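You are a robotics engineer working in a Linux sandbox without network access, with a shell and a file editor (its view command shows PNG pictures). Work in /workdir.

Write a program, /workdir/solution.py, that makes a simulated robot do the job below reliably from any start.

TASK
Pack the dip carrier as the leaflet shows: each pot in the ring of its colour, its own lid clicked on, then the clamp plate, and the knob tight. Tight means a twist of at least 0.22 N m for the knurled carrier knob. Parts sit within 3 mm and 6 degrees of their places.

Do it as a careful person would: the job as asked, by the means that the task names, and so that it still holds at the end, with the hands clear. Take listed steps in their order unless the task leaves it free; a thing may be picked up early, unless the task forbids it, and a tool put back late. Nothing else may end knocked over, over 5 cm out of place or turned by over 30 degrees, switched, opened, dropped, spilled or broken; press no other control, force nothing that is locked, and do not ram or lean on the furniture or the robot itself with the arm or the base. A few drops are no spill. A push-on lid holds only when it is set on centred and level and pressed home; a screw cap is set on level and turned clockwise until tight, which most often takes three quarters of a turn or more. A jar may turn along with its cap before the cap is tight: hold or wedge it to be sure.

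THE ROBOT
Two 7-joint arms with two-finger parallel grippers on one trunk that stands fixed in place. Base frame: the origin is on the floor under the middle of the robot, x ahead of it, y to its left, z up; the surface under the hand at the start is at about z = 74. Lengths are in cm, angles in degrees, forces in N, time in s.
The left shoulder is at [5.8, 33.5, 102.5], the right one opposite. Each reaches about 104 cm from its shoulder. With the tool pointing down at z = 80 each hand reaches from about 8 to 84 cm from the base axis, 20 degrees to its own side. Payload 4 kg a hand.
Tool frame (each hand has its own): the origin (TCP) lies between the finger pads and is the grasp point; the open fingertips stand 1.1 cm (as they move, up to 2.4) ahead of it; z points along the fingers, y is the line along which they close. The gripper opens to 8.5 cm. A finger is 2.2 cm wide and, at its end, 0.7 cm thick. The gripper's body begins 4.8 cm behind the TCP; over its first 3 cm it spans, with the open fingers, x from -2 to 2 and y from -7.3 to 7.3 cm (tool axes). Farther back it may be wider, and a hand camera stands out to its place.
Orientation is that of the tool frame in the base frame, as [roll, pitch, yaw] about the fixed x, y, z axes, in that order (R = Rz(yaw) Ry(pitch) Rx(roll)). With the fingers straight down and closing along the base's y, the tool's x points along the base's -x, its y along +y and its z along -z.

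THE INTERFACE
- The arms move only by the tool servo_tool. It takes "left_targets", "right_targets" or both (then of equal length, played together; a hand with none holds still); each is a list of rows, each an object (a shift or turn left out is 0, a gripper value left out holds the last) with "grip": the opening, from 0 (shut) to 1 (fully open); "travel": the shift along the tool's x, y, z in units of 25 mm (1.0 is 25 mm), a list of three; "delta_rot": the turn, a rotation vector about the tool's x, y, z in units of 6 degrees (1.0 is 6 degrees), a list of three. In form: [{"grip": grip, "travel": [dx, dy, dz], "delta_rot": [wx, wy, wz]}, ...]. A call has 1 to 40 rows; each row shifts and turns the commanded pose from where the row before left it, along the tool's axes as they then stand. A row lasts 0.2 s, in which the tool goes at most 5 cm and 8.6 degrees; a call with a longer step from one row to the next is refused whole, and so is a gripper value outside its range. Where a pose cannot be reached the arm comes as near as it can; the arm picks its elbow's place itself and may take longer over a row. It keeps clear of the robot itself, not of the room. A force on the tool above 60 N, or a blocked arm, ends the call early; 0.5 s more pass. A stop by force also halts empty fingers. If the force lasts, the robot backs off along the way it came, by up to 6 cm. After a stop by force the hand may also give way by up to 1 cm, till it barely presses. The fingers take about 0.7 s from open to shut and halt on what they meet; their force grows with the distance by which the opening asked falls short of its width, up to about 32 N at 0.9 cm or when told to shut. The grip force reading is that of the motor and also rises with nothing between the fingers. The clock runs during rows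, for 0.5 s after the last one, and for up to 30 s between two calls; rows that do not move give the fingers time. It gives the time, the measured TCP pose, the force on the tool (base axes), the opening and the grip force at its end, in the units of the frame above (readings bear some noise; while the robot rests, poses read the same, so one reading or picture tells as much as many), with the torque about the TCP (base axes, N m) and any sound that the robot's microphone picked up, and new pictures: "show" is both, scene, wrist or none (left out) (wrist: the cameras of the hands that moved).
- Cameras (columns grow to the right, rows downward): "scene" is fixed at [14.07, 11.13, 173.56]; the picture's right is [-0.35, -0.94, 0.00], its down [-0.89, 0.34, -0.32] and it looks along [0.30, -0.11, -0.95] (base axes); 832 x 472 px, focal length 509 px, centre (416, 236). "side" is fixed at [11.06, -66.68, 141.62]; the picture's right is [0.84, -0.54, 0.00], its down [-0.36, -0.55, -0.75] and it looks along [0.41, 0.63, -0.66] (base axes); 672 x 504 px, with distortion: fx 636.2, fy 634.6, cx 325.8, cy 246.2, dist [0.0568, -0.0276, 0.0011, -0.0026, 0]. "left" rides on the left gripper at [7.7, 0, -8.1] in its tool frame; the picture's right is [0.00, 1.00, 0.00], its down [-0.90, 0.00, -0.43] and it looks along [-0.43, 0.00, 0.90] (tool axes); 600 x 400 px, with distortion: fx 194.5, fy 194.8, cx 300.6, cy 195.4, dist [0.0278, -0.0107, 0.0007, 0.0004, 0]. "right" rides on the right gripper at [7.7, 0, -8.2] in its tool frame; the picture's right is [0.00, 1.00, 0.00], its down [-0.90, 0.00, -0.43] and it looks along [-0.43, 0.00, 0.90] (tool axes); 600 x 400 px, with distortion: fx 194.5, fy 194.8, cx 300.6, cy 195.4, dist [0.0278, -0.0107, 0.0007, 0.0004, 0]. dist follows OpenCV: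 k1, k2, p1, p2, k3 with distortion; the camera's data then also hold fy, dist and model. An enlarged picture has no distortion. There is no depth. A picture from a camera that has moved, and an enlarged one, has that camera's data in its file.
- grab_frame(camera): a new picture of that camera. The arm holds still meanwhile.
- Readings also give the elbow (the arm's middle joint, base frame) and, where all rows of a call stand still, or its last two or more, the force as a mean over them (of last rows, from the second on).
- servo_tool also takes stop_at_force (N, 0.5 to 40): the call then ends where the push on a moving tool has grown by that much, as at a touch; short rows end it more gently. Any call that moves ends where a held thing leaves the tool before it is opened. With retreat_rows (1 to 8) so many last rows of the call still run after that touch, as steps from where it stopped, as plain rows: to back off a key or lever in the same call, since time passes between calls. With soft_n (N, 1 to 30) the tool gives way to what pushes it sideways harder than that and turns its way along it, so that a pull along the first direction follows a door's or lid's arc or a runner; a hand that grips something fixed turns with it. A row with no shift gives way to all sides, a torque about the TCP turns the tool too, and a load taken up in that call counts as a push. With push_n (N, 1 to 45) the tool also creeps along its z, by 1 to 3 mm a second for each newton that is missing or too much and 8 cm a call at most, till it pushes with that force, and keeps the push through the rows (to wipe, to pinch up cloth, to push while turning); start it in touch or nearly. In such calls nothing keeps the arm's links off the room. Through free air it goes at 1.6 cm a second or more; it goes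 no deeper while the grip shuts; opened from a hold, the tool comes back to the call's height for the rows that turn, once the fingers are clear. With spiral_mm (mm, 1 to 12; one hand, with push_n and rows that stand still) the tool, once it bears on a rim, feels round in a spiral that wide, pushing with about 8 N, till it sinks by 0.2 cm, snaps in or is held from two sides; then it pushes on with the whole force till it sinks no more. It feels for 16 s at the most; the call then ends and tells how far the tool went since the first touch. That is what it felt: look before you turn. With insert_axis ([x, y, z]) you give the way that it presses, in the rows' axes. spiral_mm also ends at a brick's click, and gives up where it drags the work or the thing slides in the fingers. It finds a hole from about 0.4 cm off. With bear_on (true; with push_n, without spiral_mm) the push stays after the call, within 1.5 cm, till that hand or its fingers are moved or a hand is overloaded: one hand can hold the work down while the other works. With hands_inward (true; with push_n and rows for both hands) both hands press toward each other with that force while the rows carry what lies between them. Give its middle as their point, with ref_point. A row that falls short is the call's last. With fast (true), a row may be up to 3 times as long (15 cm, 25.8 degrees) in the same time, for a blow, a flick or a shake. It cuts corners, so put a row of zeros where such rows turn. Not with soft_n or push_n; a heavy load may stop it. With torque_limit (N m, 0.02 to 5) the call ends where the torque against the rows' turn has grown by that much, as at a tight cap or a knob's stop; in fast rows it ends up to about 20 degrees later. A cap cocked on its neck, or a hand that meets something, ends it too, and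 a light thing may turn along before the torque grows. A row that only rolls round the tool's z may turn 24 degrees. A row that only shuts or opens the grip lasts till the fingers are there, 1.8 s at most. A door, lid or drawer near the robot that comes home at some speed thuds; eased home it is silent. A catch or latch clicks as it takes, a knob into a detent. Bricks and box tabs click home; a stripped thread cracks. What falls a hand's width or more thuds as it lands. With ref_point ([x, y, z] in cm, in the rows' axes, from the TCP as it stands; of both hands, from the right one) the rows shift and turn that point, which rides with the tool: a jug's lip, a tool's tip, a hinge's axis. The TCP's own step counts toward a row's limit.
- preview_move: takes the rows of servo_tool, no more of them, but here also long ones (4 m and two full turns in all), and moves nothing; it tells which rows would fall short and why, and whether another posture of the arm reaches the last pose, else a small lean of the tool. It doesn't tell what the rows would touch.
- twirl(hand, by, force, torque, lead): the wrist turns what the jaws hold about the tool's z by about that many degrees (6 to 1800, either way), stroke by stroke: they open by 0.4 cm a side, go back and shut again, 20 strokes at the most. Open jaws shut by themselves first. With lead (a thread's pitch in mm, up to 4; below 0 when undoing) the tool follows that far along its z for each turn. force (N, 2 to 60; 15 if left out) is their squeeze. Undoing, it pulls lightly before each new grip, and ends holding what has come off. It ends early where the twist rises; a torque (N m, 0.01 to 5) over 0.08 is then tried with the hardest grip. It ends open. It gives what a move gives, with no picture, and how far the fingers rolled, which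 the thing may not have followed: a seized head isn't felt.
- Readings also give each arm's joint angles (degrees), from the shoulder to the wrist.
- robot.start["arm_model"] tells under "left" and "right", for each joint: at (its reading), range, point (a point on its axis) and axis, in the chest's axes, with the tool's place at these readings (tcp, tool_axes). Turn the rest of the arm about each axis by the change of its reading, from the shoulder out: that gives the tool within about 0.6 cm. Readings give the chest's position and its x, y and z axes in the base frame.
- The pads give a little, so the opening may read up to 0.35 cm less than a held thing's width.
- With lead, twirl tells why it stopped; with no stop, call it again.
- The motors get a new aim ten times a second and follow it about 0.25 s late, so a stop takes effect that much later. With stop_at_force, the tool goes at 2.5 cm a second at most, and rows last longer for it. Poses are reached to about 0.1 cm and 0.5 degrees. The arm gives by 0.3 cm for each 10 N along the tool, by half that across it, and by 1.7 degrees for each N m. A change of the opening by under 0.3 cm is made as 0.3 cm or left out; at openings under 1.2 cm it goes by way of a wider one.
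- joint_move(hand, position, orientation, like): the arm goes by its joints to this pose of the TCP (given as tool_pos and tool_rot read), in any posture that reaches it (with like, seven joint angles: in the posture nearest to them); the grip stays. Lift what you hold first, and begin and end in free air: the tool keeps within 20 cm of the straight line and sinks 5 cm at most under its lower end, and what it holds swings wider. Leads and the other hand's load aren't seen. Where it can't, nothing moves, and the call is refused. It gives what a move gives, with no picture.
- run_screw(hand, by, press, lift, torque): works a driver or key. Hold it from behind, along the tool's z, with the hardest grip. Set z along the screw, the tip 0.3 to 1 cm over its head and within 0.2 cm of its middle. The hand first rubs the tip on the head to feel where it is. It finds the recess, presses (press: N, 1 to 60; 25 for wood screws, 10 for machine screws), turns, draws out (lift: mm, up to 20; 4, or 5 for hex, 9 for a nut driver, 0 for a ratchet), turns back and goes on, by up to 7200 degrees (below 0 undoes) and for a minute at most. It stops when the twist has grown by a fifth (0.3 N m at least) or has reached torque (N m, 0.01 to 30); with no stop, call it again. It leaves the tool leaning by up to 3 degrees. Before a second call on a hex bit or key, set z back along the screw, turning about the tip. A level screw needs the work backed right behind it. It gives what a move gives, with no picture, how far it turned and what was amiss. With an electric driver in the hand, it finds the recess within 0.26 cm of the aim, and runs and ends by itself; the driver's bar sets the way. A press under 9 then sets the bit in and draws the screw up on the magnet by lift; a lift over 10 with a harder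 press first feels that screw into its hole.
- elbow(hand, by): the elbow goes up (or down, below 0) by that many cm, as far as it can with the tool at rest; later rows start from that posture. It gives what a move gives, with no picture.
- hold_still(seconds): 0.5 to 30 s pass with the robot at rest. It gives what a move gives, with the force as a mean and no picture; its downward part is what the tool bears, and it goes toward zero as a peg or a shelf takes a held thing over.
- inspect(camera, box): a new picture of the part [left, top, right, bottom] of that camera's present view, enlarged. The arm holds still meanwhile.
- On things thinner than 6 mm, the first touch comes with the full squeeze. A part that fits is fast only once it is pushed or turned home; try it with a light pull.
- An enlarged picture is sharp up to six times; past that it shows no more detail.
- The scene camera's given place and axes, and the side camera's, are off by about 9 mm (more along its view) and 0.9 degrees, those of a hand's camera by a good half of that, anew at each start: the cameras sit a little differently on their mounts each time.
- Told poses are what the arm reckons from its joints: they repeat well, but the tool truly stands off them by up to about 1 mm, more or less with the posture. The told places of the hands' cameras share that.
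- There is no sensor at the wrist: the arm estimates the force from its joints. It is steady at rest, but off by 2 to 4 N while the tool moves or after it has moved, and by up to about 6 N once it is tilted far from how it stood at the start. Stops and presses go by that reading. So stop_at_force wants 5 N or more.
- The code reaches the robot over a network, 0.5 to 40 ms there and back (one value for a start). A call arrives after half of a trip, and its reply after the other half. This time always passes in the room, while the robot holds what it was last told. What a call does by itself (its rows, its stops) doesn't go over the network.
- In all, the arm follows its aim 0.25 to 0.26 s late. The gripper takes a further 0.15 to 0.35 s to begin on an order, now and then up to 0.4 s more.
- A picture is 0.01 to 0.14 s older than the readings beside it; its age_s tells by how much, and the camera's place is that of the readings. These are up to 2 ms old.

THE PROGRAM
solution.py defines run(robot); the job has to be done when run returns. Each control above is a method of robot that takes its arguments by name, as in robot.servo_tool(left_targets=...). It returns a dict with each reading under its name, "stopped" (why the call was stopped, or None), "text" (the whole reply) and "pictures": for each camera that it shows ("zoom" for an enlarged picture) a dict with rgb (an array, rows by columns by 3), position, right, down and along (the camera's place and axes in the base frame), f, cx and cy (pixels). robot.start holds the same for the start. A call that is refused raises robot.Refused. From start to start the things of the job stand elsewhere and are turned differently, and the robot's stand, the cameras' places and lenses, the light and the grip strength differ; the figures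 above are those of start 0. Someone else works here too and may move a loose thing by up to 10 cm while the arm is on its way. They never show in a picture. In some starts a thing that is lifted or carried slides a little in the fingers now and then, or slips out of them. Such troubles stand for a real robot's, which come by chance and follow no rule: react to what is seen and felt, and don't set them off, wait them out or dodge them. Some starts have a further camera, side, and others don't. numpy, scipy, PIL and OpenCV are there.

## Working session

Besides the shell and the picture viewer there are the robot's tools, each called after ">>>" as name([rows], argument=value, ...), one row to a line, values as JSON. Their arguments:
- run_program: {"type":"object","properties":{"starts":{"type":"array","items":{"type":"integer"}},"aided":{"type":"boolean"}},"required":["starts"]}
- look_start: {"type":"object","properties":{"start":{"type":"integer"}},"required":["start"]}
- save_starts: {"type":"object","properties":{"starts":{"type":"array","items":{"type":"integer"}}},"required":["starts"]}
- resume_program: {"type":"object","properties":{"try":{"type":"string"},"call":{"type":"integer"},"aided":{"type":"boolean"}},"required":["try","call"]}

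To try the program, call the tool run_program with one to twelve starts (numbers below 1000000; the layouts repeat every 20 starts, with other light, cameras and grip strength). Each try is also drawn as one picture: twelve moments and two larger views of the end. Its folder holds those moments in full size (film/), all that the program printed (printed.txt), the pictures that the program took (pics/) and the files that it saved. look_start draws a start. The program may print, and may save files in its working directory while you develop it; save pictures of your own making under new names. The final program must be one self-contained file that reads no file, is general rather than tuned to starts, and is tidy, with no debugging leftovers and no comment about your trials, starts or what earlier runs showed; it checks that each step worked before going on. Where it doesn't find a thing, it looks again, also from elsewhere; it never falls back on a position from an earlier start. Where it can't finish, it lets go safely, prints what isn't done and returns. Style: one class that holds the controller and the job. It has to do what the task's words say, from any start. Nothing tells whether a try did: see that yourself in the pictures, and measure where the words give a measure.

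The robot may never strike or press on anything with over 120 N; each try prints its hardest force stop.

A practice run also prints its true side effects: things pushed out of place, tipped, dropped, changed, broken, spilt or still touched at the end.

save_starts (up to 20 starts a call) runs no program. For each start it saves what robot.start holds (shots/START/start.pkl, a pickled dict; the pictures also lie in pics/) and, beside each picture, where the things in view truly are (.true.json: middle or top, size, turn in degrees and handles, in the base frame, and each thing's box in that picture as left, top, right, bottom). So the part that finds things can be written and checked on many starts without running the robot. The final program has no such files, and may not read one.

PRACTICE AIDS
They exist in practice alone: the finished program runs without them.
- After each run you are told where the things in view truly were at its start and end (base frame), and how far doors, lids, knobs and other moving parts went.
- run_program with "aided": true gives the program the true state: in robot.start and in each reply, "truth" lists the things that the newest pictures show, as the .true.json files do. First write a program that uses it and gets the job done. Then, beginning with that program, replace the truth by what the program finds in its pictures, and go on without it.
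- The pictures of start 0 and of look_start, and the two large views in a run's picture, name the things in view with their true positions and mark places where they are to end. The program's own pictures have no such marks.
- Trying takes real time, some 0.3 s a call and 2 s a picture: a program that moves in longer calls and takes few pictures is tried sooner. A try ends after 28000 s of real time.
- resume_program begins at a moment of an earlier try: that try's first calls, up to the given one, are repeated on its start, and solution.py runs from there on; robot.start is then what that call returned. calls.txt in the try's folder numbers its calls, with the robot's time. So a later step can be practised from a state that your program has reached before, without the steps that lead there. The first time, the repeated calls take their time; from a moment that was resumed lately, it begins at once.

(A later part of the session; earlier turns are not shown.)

```bash
cd /workdir; wc -l vis.py ctl.py dbg.py; cat ctl.py
```

```text
  459 vis.py
  657 ctl.py
   74 dbg.py
 1190 total


# ---------------------------------------------------------------- arms and grippers

SIDES = {"right": -1, "left": 1}
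SHOULDER, WRIST = np.array([5.8, 33.5, 102.5]), 31.0
ELBOW_UP = [-15, 10, 0, 105, 0, 65, 118]
FULL_OPENING, SPARE, FINGER = 8.53, 1.2, 2.2
CAMERA = np.array([7.7, 0, -8.15])
CAMERA_AXES = np.array([[0, 1, 0], [-0.9, 0, -0.43], [-0.43, 0, 0.9]]).T
STILL = {"travel": [0, 0, 0]}
# For each kind: its width in the jaws, and how far under its top the fingertips take it.
GRIPS = {"pot": (4.7, 2.3), "lid": (5.5, 0.9), "plate": (2.6, 1.2), "knob": (3.4, 1.7)}
# For each kind: how far over its seat it first meets it, and how far over it it is let go.
ENTRIES = {"pot": (RING_HEIGHT, 0), "lid": (0.8, 0.1), "plate": (3.0, 0), "knob": (1.3, 0.75)}
KNOB_PITCH = 0.125
# Twists in N m: that at which a stroke ends, and that which the tight knob bears at rest.
STOP_TORQUE, TIGHT_TORQUE = 0.32, 0.25
# The middles of the parts of the table that are searched, in turn.
AREAS = [(44, -27), (44, 27), (31, -25), (54, -30), (31, 25), (54, 30), (38, -48), (38, 48), (31, 0), (54, 0)]
ATTEMPTS = 6


def attitude(yaw, axis=UP):
    """The tool's axes when it points down along axis; at yaw 0 its camera is toward the robot."""
    return swing(UP, axis) @ turn(UP * yaw) @ np.diag([-1.0, 1.0, -1.0])


def yaw_at(hand, pos, twist):
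    """The yaw at a place with the wrist twisted so far; it can twist from 20 to 330 degrees."""
    side = SIDES[hand]
    return np.degrees(np.arctan2(pos[1] - SHOULDER[1] * side, pos[0] - SHOULDER[0])) + side * twist


def yaw_of(hand, pos, rot):
    """A tool pose's yaw, counted within the wrist's range."""
    x = swing(-rot[:, 2], UP) @ rot[:, 0]
    least = yaw_at(hand, pos, 165) - 180
    return least + (np.degrees(np.arctan2(-x[1], -x[0])) - least) % 360


def stretch(hand, pos, rot):
    """The distance from shoulder to wrist; the elbow allows 24.5 to 73 cm."""
    return np.linalg.norm(pos - WRIST * rot[:, 2] - SHOULDER * [1, SIDES[hand], 1])


def planned_hold(kind, lean):
    """A part's place in the tool's frame, when the tool leans about the line along which it shuts."""
    width, depth = GRIPS[kind]
    rot = turn([0, 180 - lean, 0])
    return make_body(kind, UP * tip_reach(width) + rot[:, 2] * (depth - FINGER / 2 * abs(rot[0, 2])), rot)


def tool_pose(part, hold, yaw):
    """The tool's pose in which a part held in that way lies where this one does."""
    rot = attitude(yaw, part.rot[:, 2]) @ swing(hold.rot[:, 2], -UP)
    return part.pos - rot @ hold.pos, rot


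def clearance(pos, rot, width, bodies):
    """The least gap between the gripper and the bodies."""
    tip = tip_reach(width)
    sections = [(0, tip), (0.7, tip), (1.6, tip - 1), (1.9, tip - 2.5), (3.0, tip - 4.2), (3.3, -4.8), (0, -4.8)]
    points = [[x, side * (width / 2 + out), z] for out, z in sections for side in (-1, 1) for x in (-1.2, 0, 1.2)]
    points = pos + np.array(points + [CAMERA + [x, y, 2.5] for x in (-2.5, 2.5) for y in (-3, 0, 3)]) @ rot.T
    gaps = [9.0]
    for top, axis, radius, length in (c for body in bodies for c in cylinders(body)):
        if flat_distance(top, pos) < radius + 15:
            height = (points - top) @ axis
            out = np.linalg.norm(points - top - np.outer(height, axis), axis=1) - radius
            over = np.maximum(height, -length - height)
            gaps.append((np.hypot(out.clip(0), over.clip(0)) + np.maximum(out, over).clip(None, 0)).min())
    return min(gaps)


def label(name):
    return " ".join(word for word in name[::-1] if word)


class Packer:
    """Both arms' controller and the job. A step that goes wrong raises RuntimeError."""

    def __init__(self, robot):
        self.robot = robot
        self.state = dict(robot.start)
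        self.sounds = ""
        self.hand = "right"
        self.aims, self.mounts, self.tints = {}, {}, {}
        self.carrier, self.rings = None, None
        self.loose, self.packed, self.clicked = {}, [], []
        self.held, self.taken_at = None, None
        self.shunned, self.blocked = [], []

    # ------------------------------------------------------------ moving

    def call(self, control, **arguments):
        reply = getattr(self.robot, control)(**arguments)
        self.state.update(reply)
        self.sounds += str(reply.get("heard") or "")
        if reply.get("stopped") or control == "joint_move" or "push_n" in arguments:
            self.aims.pop(self.hand, None)
        return reply

    def reading(self, name):
        return self.state[f"{self.hand}_{name}"]

    def width(self):
        return self.reading("gripper_width")

    def pose(self):
        rot = Rotation.from_euler("xyz", self.reading("tool_rot"), degrees=True).as_matrix()
        return np.array(self.reading("tool_pos"), float), rot

    def aim(self):
        """The pose that the arm was last sent to if it got there, else the pose it has."""
        pos, rot = self.pose()
        aim = self.aims.get(self.hand)
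        return aim if aim and np.linalg.norm(aim[0] - pos) < 0.2 and np.abs(aim[1] - rot).max() < 0.015 else (pos, rot)

    def upright(self, pos, twist):
        return attitude(yaw_at(self.hand, pos, twist))

    def table(self):
        return self.carrier.pos[2] - BASE_HEIGHT if self.carrier else TABLE_Z

    def play(self, rows, **options):
        """Run the rows; gives why they were stopped, if they were."""
        for first in range(0, len(rows), 40):
            targets = {self.hand + "_targets": rows[first:first + 40]}
            stopped = self.call("servo_tool", **targets, **options).get("stopped")
            if stopped and self.held and "left the tool" in stopped:
                raise RuntimeError("it slipped out of the fingers")
            if stopped:
                return stopped
        return None

    def rows_to(self, places, end=None, pace=4.0):
        """Rows that lead through the places, while the tool turns evenly to the axes end."""
        pos, rot = self.aim()
        end = rot if end is None else end
        yaws = (yaw_of(self.hand, pos, rot), yaw_of(self.hand, places[-1], end))
        axes = (-rot[:, 2], -end[:, 2])
        places = np.vstack([pos, places])
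        way = np.cumsum(np.r_[0, np.linalg.norm(np.diff(places, axis=0), axis=1) + 1e-6])
        count = int(max(way[-1] / pace, (abs(yaws[1] - yaws[0]) + angle(*axes)) / 7.5)) + 1
        rows = []
        for s in np.arange(1, count + 1) / count:
            to_pos = np.array([np.interp(s * way[-1], way, column) for column in places.T])
            to_rot = attitude((1 - s) * yaws[0] + s * yaws[1], unit((1 - s) * axes[0] + s * axes[1]))
            rows.append({"travel": (rot.T @ (to_pos - pos) / 2.5).tolist(),
                         "delta_rot": (Rotation.from_matrix(rot.T @ to_rot).as_rotvec(degrees=True) / 6).tolist()})
            pos, rot = to_pos, to_rot
        self.aims[self.hand] = (pos, rot)
        return rows

    def move(self, pos, rot=None, via=(), pace=4.0, within=0.6):
        """Go to a pose through free air, correcting until the tool is within that distance."""
        rot = self.aim()[1] if rot is None else rot
        for places in ([*via, pos], [pos], [pos], [pos]):
            stopped = self.play(self.rows_to(places, rot, pace) + [STILL] * 2)
            if stopped:
                raise RuntimeError(stopped)
            reached, axes = self.pose()
            miss = np.linalg.norm(reached - pos) + 3 * Rotation.from_matrix(axes.T @ rot).magnitude()
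            if miss < within:
                return
            self.aims.pop(self.hand)
        if miss > 0.8:
            raise RuntimeError("the arm can't reach its place")

    def feel(self, pos, force=8, pace=0.3):
        """Go to a place until something is touched; gives the way that is left."""
        way = unit(pos - self.pose()[0])
        self.play(self.rows_to([pos], pace=pace) + [STILL], stop_at_force=force)
        return float((pos - self.pose()[0]) @ way)

    def push(self, force, seconds=1.0, **options):
        self.play([STILL] * int(seconds * 5), push_n=force, **options)

    def grip(self, width):
        self.play([{"grip": float(np.clip(width / FULL_OPENING, 0, 1))}])

    def rise(self, z):
        """Draw the tool back along itself, then up to that height."""
        pos, rot = self.pose()
        if pos[2] < z - 0.6:
            clear = pos - rot[:, 2] * min((z - pos[2]) / -rot[2, 2], 5)
            self.move(np.r_[clear[:2], z], via=[clear], pace=2.0, within=2)

    def travel(self, pos, rot, within=0.6):
        """Take the empty hand to a pose, over all that stands on the table."""
        cruise = self.table() + 14
        self.rise(cruise)
        if pos[2] < cruise - 1:
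            self.move(np.r_[pos[:2], cruise], rot, within=2)
        self.move(pos, rot, within=within)

    def park(self):
        """Take the hand out to its side, and its elbow up if the arm is wound round."""
        place = np.array([38, 42 * SIDES[self.hand], self.table() + 26])
        rot = self.upright(place, 60)
        if np.linalg.norm(self.pose()[0] - place) > 2:
            self.travel(place, rot, within=8)
        if np.abs(np.subtract(self.reading("joint angles"), ELBOW_UP)).max() > 100:
            self.call("joint_move", hand=self.hand, position=place.tolist(), like=ELBOW_UP,
                      orientation=Rotation.from_matrix(rot).as_euler("xyz", degrees=True).tolist())

    def use(self, hand):
        """Make this the working hand, with the other out of its way."""
        self.hand = "left" if hand == "right" else "right"
        self.park()
        self.hand = hand

    # ------------------------------------------------------------ looking

    def look(self, target, radius):
        """An enlarged picture of a ball about the target."""
        pos, rot = self.pose()
        local = (target - pos - rot @ CAMERA) @ rot @ CAMERA_AXES
        middle = np.array([300, 195]) + 194.5 * local[:2] / local[2]
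        half = min(194.5 * radius * np.linalg.norm(local) / local[2] ** 2, 199) * np.array([1.5, 1])
        corner = np.clip(middle - half, 0, [600, 400] - 2 * half)
        reply = self.call("inspect", camera=self.hand, box=[int(v) for v in np.r_[corner, corner + 2 * half]])
        return make_view(reply["pictures"]["zoom"], self.mounts.get(self.hand, np.zeros(6)), (pos, rot), self.width())

    def look_down(self, target, height, radius, twist=40, back=2.5):
        """Look at the target from that height, the tool drawn back from over it."""
        rot = self.upright(target, twist)
        self.travel(target + UP * height - rot[:, 0] * back, rot, within=8)
        return self.look(target, radius)

    def find_carrier(self):
        """Find the carrier and its rings' colours anew; what lies on it has gone along with it."""
        z = self.table() + BASE_HEIGHT
        riders = [part for part in self.loose.values() if flat_distance(part.pos, self.carrier.pos) < BASE_RADIUS]
        kinds = sorted({name[0] for name in self.packed} | {part.kind for part in riders})
        self.rise(z + 12)
        self.grip(FULL_OPENING)
        for x, y, twist in [(47, 0, 40), (42, 8, 80), (52, -8, 120), (54, 10, 40), (38, -10, 80)]:
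            seen = spot_carrier(self.look_down(np.array([x, y, z]), 24, 24, twist), z, kinds)
            if seen.score < 0.35:
                continue
            seen = make_body("carrier", np.r_[seen.pos[:2], z], swing(seen.rot[:, 2], UP) @ seen.rot)
            views = [self.look_down(seen.pos, height, 11.5, twist, back)
                     for twist, height, back in [(25, 13, 1.5), (70, 20, -3), (115, 13.5, 2), (190, 13, 1.5)]]
            if self.hand not in self.mounts:
                result = calibrate(seen, views)
                result = result and calibrate(self.touch_post(result[1]), views)
                if not result:
                    continue
                self.mounts[self.hand], seen = result
                views = [remount(view, result[0]) for view in views]
            seen = fit(seen, views, (1, 1, 0, 0, 0, 3), 0.5, load_of(seen, kinds))
            if seen.score > 0.4:
                for part in riders:
                    part.pos = part.pos + seen.pos - self.carrier.pos
                self.carrier = seen
                self.rings, tints = ring_tints(seen, views)
                self.tints.setdefault(self.hand, tints)
                return
        raise RuntimeError("the carrier wasn't found")

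    def touch_post(self, carrier):
        """The carrier at its true height, felt with the fingertips on the top of its post."""
        offset = UP * (POST_HEIGHT + tip_reach(0))
        self.grip(0)
        self.move(carrier.pos + offset + UP * 2, self.upright(carrier.pos, 115), within=0.2)
        if self.feel(carrier.pos + offset - UP * 1.5, force=6, pace=0.2) < 0.2:
            raise RuntimeError("the carrier's post wasn't felt")
        self.push(6)
        z = (self.pose()[0] - offset)[2]
        self.rise(z + 13)
        self.grip(FULL_OPENING)
        return moved(carrier, np.r_[carrier.pos[:2], z])

    def fixed(self):
        return [self.carrier] + [self.seat(name) for name in self.packed]

    def around(self, name):
        """All that stands on the table, but for that part."""
        return self.fixed() + [body for other, body in self.loose.items() if other != name]

    def survey(self, centre, wanted):
        """Look over the table round the centre and note its parts; seek the wanted one on the carrier too."""
        self.use("left" if centre[1] > 0 else "right")
        self.rise(self.table() + 14)
        self.grip(FULL_OPENING)
        spots = [[np.clip(centre[0] + x, 24, 56), centre[1] + y * SIDES[self.hand], self.table() + 2]
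                 for x, y in [(8, -7), (-8, -7), (-8, 7), (8, 7)]]
        views = [self.look_down(np.array(spot), 21, 21, twist) for spot, twist in zip(spots, (30, 45, 30, 45))]
        kinds = sorted({name[0] for name in STEPS if name not in self.packed})
        self.note(spot_parts(views, centre, 27, self.table() + BOARD / 2, kinds, self.fixed()), views)
        for height in (0.6, 2.0, 3.2, 4.4, 6.0):
            if wanted not in self.loose and flat_distance(centre, self.carrier.pos) < 16:
                found = spot_parts(views, self.carrier.pos, 16, self.carrier.pos[2] + height, wanted[:1], self.fixed())
                self.note([body for body in found if body.score > 0.5], views)

    def note(self, bodies, views, weight=2):
        """Add newly seen parts to those known, and share out the names among them by kind and colour."""
        known = [part for part in self.loose.values() if all(flat_distance(part.pos, b.pos) > 2 for b in bodies)]
        parts, names = known + bodies, [name for name in STEPS if name not in self.packed]
        for body in bodies:
            misses = colour_misses(body, views, self.tints[self.hand], [part for part in parts if part is not body])
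            body.misses = {colour: weight * miss for colour, miss in misses.items()}
< truncated lines 310-351 >
...      + sum(5 * (line @ rot[:, 1]) ** 4 for p, line in self.blocked if flat_distance(p, pos) < 2))
            options.append((cost, yaw))
        return min(options)

    def plan(self, name):
        """The hand, hold and yaw that suit both where the part lies and its seat."""
        part, best = self.loose[name], (np.inf,)
        options = [(bool(lean) + abs(lean) / (4 * GRIPS[part.kind][1]) + 0.3 * max(-SIDES[hand] * part.pos[1], 0), hand, lean)
                   for hand in SIDES for lean in range(-28, 29, 4)]
        for extra, hand, lean in sorted(options):
            if extra < best[0]:
                hold = planned_hold(part.kind, lean)
                cost, yaw = self.best_yaw(hand, part, hold)
                if extra + cost < best[0]:
                    cost += extra + self.best_yaw(hand, self.seat(name), hold)[0]
                    best = (cost, hand, hold, yaw) if cost < best[0] else best
        return best[1:]

    def approach(self, name):
        """Bring the open fingers just over a part; gives it as seen from there, and the pose to take it in."""
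        last = []
        for _ in range(3):
            self.search([name], last)
            if name not in self.loose:
                raise RuntimeError("it wasn't found")
            part = self.loose[name]
            width, depth = GRIPS[part.kind]
            hand, hold, yaw = self.plan(name)
            self.use(hand)
            pos, rot = tool_pose(part, hold, yaw)
            self.shunned.append((hand, pos, rot))
            self.travel(pos - rot[:, 2] * 11 - rot[:, 0], rot, within=2)
            self.grip(width + SPARE)
            views = [self.look(part.pos, 10)]
            seen = self.refit(name, views, 0.9)
            if seen:
                pos, rot = tool_pose(seen, hold, yaw)
                self.move(pos - rot[:, 2] * 6.5, rot)
                if self.feel(pos - rot[:, 2] * (depth + 1.1), force=10, pace=0.5) > 0.8:
                    raise RuntimeError("the fingers didn't get down to it")
                self.play([STILL])
                views.append(self.look(seen.pos - seen.rot[:, 2], 7 if part.kind == "plate" else 4.5))
                seen = self.refit(name, views, 0.4)
                if seen:
                    return seen, tool_pose(seen, hold, yaw)
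            last = [part.pos]
        raise RuntimeError("it wasn't seen well enough to take it")

    def pick(self, name):
        """Take a part; where a finger lands on something beside it, try again from other sides."""
        for _ in range(4):
            part, (pos, rot) = self.approach(name)
            width, depth = GRIPS[part.kind]
            self.move(pos - rot[:, 2] * (depth + 0.5), rot, pace=1.0, within=0.2)
            self.shunned.pop()
            free = self.reading("force")[2]
            if self.feel(pos, force=7) < 0.3:
                self.grip(0)
                if abs(self.width() - width) < 0.4 and self.reading("force")[2] - free < 9:
                    self.taken_at = self.pose()
                    self.hold(part)
                    return
                self.grip(width + SPARE)
            self.blocked.append((pos, rot[:, 1]))
        raise RuntimeError("the fingers didn't get hold of it")

    def hold(self, part):
        """Note where the part is in the tool's frame."""
        pos, rot = self.pose()
        self.held = moved(part, rot.T @ (part.pos - pos), rot.T @ part.rot)

    def in_hand(self):
        pos, rot = self.pose()
        return moved(self.held, pos + rot @ self.held.pos, rot @ self.held.rot)

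    def let_go(self):
        part = self.in_hand()
        self.loose[part.kind, part.colour] = part
        self.held = None
        self.grip(GRIPS[part.kind][0] + SPARE)

    # ------------------------------------------------------------ setting down

    def seat(self, name):
        """A part as it is to sit on the carrier."""
        kind, colour = name
        ring = RINGS[self.rings[COLOURS.index(colour)]] if colour else np.zeros(3)
        return make_body(kind, self.carrier.pos + self.carrier.rot @ ring + UP * SEATS[kind], colour=colour)

    def carry(self, goal, end):
        """Lift the held part upright and carry it till the TCP is over the goal: above the pots, round the post."""
        (pos, rot), part, centre = self.pose(), self.in_hand(), self.carrier.pos
        a, b = (complex(*(p - centre)[:2]) for p in (pos, goal))
        s = np.linspace(0, 1, 25)
        way = a + s * (b - a)
        nearest = min(abs(a), abs(b))
        round_post = part.colour and nearest > RING_CIRCLE - 2
        if round_post and np.abs(way).min() < min(nearest, BASE_RADIUS) - 0.3:
            way = (abs(a) + s * (abs(b) - abs(a))) * np.exp(1j * (np.angle(a) + s * np.angle(b / a)))
        top = (SEATS["lid"] if round_post else POST_HEIGHT) + 1.4 - SOLIDS[part.kind][-1][2]
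        way = centre + np.column_stack([way.real, way.imag, 0 * s + top - (end @ self.held.pos)[2]])
        if tilt_of(part) > 4:
            self.move(pos + UP * 2.2, swing(part.rot[:, 2], UP) @ rot, pace=0.5, within=1.5)
        self.move(np.r_[pos[:2], max(way[0, 2], self.pose()[0][2])], pace=1.0)
        self.move(way[-1], end, via=way[1:-1], pace=2.0)

    def sight(self):
        """Measure the held part and the carrier in one picture."""
        part = self.in_hand()
        view = self.look((part.pos + self.carrier.pos + UP * 2) / 2, 11)
        seen = fit(part, [view], (0.4, 0.06, 0.5, 1.5, 8, 0), 0.8, frame=self.pose()[1])
        if seen.score < 0.45:
            raise RuntimeError("it wasn't seen in the fingers")
        rot = self.pose()[1]
        self.hold(moved(seen, rot=swing(seen.rot[:, 2], -rot[:, 2]) @ seen.rot)
                  if angle(seen.rot[:, 2], -rot[:, 2]) < 1.5 else seen)
        mark, *cover = self.fixed()[-1:] if part.kind == "knob" else self.fixed()
        found = fit(mark, [view], (0.5, 0.5, 0, 0, 0, 2 if mark is self.carrier else 0), 0.5, [seen] + cover)
        if found.score < 0.45:
            raise RuntimeError("the carrier isn't where it was")
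        self.carrier = moved(self.carrier, self.carrier.pos + found.pos - mark.pos,
                             found.rot @ mark.rot.T @ self.carrier.rot)

    def set_on(self, name):
        """Carry the held part to its seat, lower it into place and let go."""
        kind = name[0]
        entry, rest = ENTRIES[kind]
        yaw = self.best_yaw(self.hand, self.seat(name), self.held)[1]
        pos, rot = tool_pose(self.seat(name), self.held, yaw)
        self.shunned.append((self.hand, pos, rot))
        self.carry(pos - attitude(yaw)[:, 0] * (6.0 if kind == "plate" else 0), rot)
        self.sight()
        pos, rot = tool_pose(self.seat(name), self.held, yaw)
        self.move(pos + UP * (entry + 0.5), rot, via=[np.r_[pos[:2], self.pose()[0][2]]], pace=1.0, within=0.12)
        self.sounds = ""
        self.lower(pos + UP * rest, rot, -0.12 if kind == "lid" else 0.25)
        self.let_go()

    def lower(self, pos, rot, past):
        """Feel down to a place, aiming that far past it; where the part stands on an edge, try a little beside."""
        place = pos
        for count in range(16):
            if self.feel(place - UP * past, force=7, pace=0.15) - past < 0.3:
                return
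            place = pos + turn(UP * 137.5 * count) @ [0.055 * np.sqrt(count), 0, 0]
            self.move(np.r_[place[:2], self.pose()[0][2] + 0.4], rot, within=0.07)
        raise RuntimeError("it didn't go into its place")

    def put_back(self):
        """Set what the fingers still hold down where it was taken, and let go."""
        if self.held and abs(self.width() - GRIPS[self.held.kind][0]) < 0.5:
            pos, rot = self.taken_at
            level = swing(rot @ self.held.rot[:, 2], UP) @ rot
            self.carry(pos, level)
            self.move(pos + UP * 2.2, pace=1.0)
            self.move(pos + UP * 1.4, rot, pace=0.5)
            self.feel(pos - UP * 0.5, force=6, pace=0.2)
        if self.held:
            self.let_go()

    def on_seat(self, name, play):
        """Look whether a part lies level on its seat, and at most that much too high."""
        seat = self.seat(name)
        if name not in self.loose or flat_distance(self.loose[name].pos, seat.pos) > 1:
            return False
        radius = 7 if seat.kind == "plate" else 5.5
        cover = [body for body in self.around(name) if body.pos[2] > seat.pos[2] - 0.2]
        self.rise(seat.pos[2] + 8)
        for twist in (None, 60, 150, 240):
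            if twist is None and np.linalg.norm(self.pose()[0] - seat.pos) > 10:
                continue
            view = self.look_down(seat.pos - UP, 10, radius, twist, 0) if twist else self.look(seat.pos - UP, radius)
            seen = fit(moved(seat, seat.pos + UP * (play - 0.3)), [view], (0.5, 0.5, 0.5, 5, 5, 0), 0.6, cover)
            if seen.score > 0.45:
                self.loose[name] = seen
                centred = flat_distance(seen.pos, seat.pos) < (0.9 if seat.kind == "knob" else 0.3)
                if centred and -0.4 < seen.pos[2] - seat.pos[2] < play and tilt_of(seen) < 4:
                    return True
        return False

    # ------------------------------------------------------------ fastening

    def press(self, top, force):
        """Press on a spot with the shut fingertips; gives how much higher it was than thought."""
        pos = top + UP * tip_reach(0)
        if stretch(self.hand, pos, attitude(0)) > 70:
            self.use("left" if self.hand == "right" else "right")
        if flat_distance(self.pose()[0], pos) > 3:
            self.travel(pos + UP * 6, self.upright(pos, 90))
        here, rot = self.aim()
        self.move(pos + UP * 1.5, swing(-rot[:, 2], UP) @ rot, via=[np.r_[here[:2], pos[2] + 1.5]], pace=1.5)
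        self.grip(0)
        self.feel(pos - UP * 0.3, force=6, pace=0.2)
        self.push(force, 2.0)
        high = self.pose()[0][2] - pos[2]
        self.rise(pos[2] + 4)
        self.grip(FULL_OPENING)
        return high

    def click(self, name):
        """Press a lid home, until it is heard to snap."""
        for force in (30, 42):
            high = self.press(self.seat(name).pos, force)
            if "snap" in self.sounds and high < 0.35:
                self.clicked.append(name)
                return
        raise RuntimeError("it didn't click on")

    def stroke(self, span):
        """Turn the knob clockwise and let go; gives whether the torque stopped it, and the twist it then bore.

        The torque reading shifts as the arm moves, so the twist is its drop as the jaws open.
        """
        width = GRIPS["knob"][0]
        pos = self.seat(("knob", None)).pos + UP * (tip_reach(width) - GRIPS["knob"][1])
        middle = yaw_at(self.hand, pos, 175)
        self.move(pos + UP * KNOB_PITCH * span / 360, attitude(middle + span / 2), pace=1.0, within=0.25)
        self.grip(0)
        if abs(self.width() - width) > 0.4:
            raise RuntimeError("the fingers didn't get hold of it")
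        stopped = self.play(self.rows_to([pos], attitude(middle - span / 2 + 12)), torque_limit=STOP_TORQUE)
        self.play(self.rows_to([pos], turn(UP * -12) @ self.aim()[1]) + [STILL] * 2)
        held = self.reading("moment")[2]
        self.grip(width + SPARE)
        return bool(stopped), held - self.reading("moment")[2]

    def tighten(self):
        """Screw the knob down until four strokes in a row find it tight; a lid that pops may slacken it."""
        top = self.seat(("knob", None)).pos
        if self.pose()[0][2] > top[2] + 4:
            self.travel(top + UP * 5, self.upright(top, 175))
            self.grip(GRIPS["knob"][0] + SPARE)
        self.sounds = ""
        twists, quiet = [], 0
        for _ in range(45):
            pops = self.sounds.count("pop")
            stopped, twist = self.stroke(42 if twists else 216)
            twists = twists + [twist] if stopped else []
            quiet = quiet + 1 if self.sounds.count("pop") == pops else 0
            if len(twists) >= (4 if quiet >= 3 else 10) and np.mean(twists[-4:]) > TIGHT_TORQUE:
                return
        raise RuntimeError("it didn't get tight")

    def lids_fast(self):
        """A lid may pop under the plate as that is screwed down; it then snaps shut again."""
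        return self.sounds.count("pop") <= self.sounds.count("snap")

    def press_lids_again(self):
        for colour in COLOURS:
            if not self.lids_fast():
                top = self.seat(("lid", colour)).pos
                self.press(top + 0.6 * unit((top - self.carrier.pos) * [1, 1, 0]), 30)
        if not self.lids_fast():
            raise RuntimeError("a lid has come loose under the plate")

    # ------------------------------------------------------------ the job

    def get_ready(self):
        """Measure each hand's camera on the carrier, and look for all parts."""
        for hand in SIDES:
            if hand not in self.tints:
                self.hand = hand
                self.park()
        for hand in SIDES:
            if hand not in self.tints:
                self.use(hand)
                self.find_carrier()
        if not self.loose:
            self.search([name for name in STEPS if name not in self.packed])

    def pack(self, name):
        """One attempt at a step; a part that an earlier one left on its seat isn't taken up again."""
        kind = name[0]
        if (kind == "lid" and name not in self.clicked) or not self.on_seat(name, ENTRIES[kind][1] + 0.3):
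            self.pick(name)
            self.set_on(name)
            if kind == "lid":
                self.click(name)
        if kind == "knob":
            self.tighten()
            self.press_lids_again()
        if not self.on_seat(name, 0.3):
            raise RuntimeError("it doesn't sit in its place")
        self.packed.append(name)
        del self.loose[name]

    def attempt(self, what, *actions):
        """Do the actions in turn; gives whether all of them worked."""
        try:
            for action in actions:
                action()
        except (RuntimeError, self.robot.Refused) as trouble:
            print(f"{what}: {trouble}")
            self.aims.clear()
            return False
        return True

    def run(self):
        for name in STEPS:
            self.shunned, self.blocked = [], []
            if not any(self.attempt(label(name), *([self.put_back, self.find_carrier] if count else []),
                                    self.get_ready, lambda: self.pack(name)) for count in range(ATTEMPTS)):
                break
        self.attempt("letting go", self.put_back)
        for self.hand in (self.hand, *SIDES):
            self.attempt("parking", self.park)
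        left = [label(name) for name in STEPS if name not in self.packed]
        print("not done: " + ", ".join(left) if left else "the carrier is packed")


def run(robot):
    Packer(robot).run()
```

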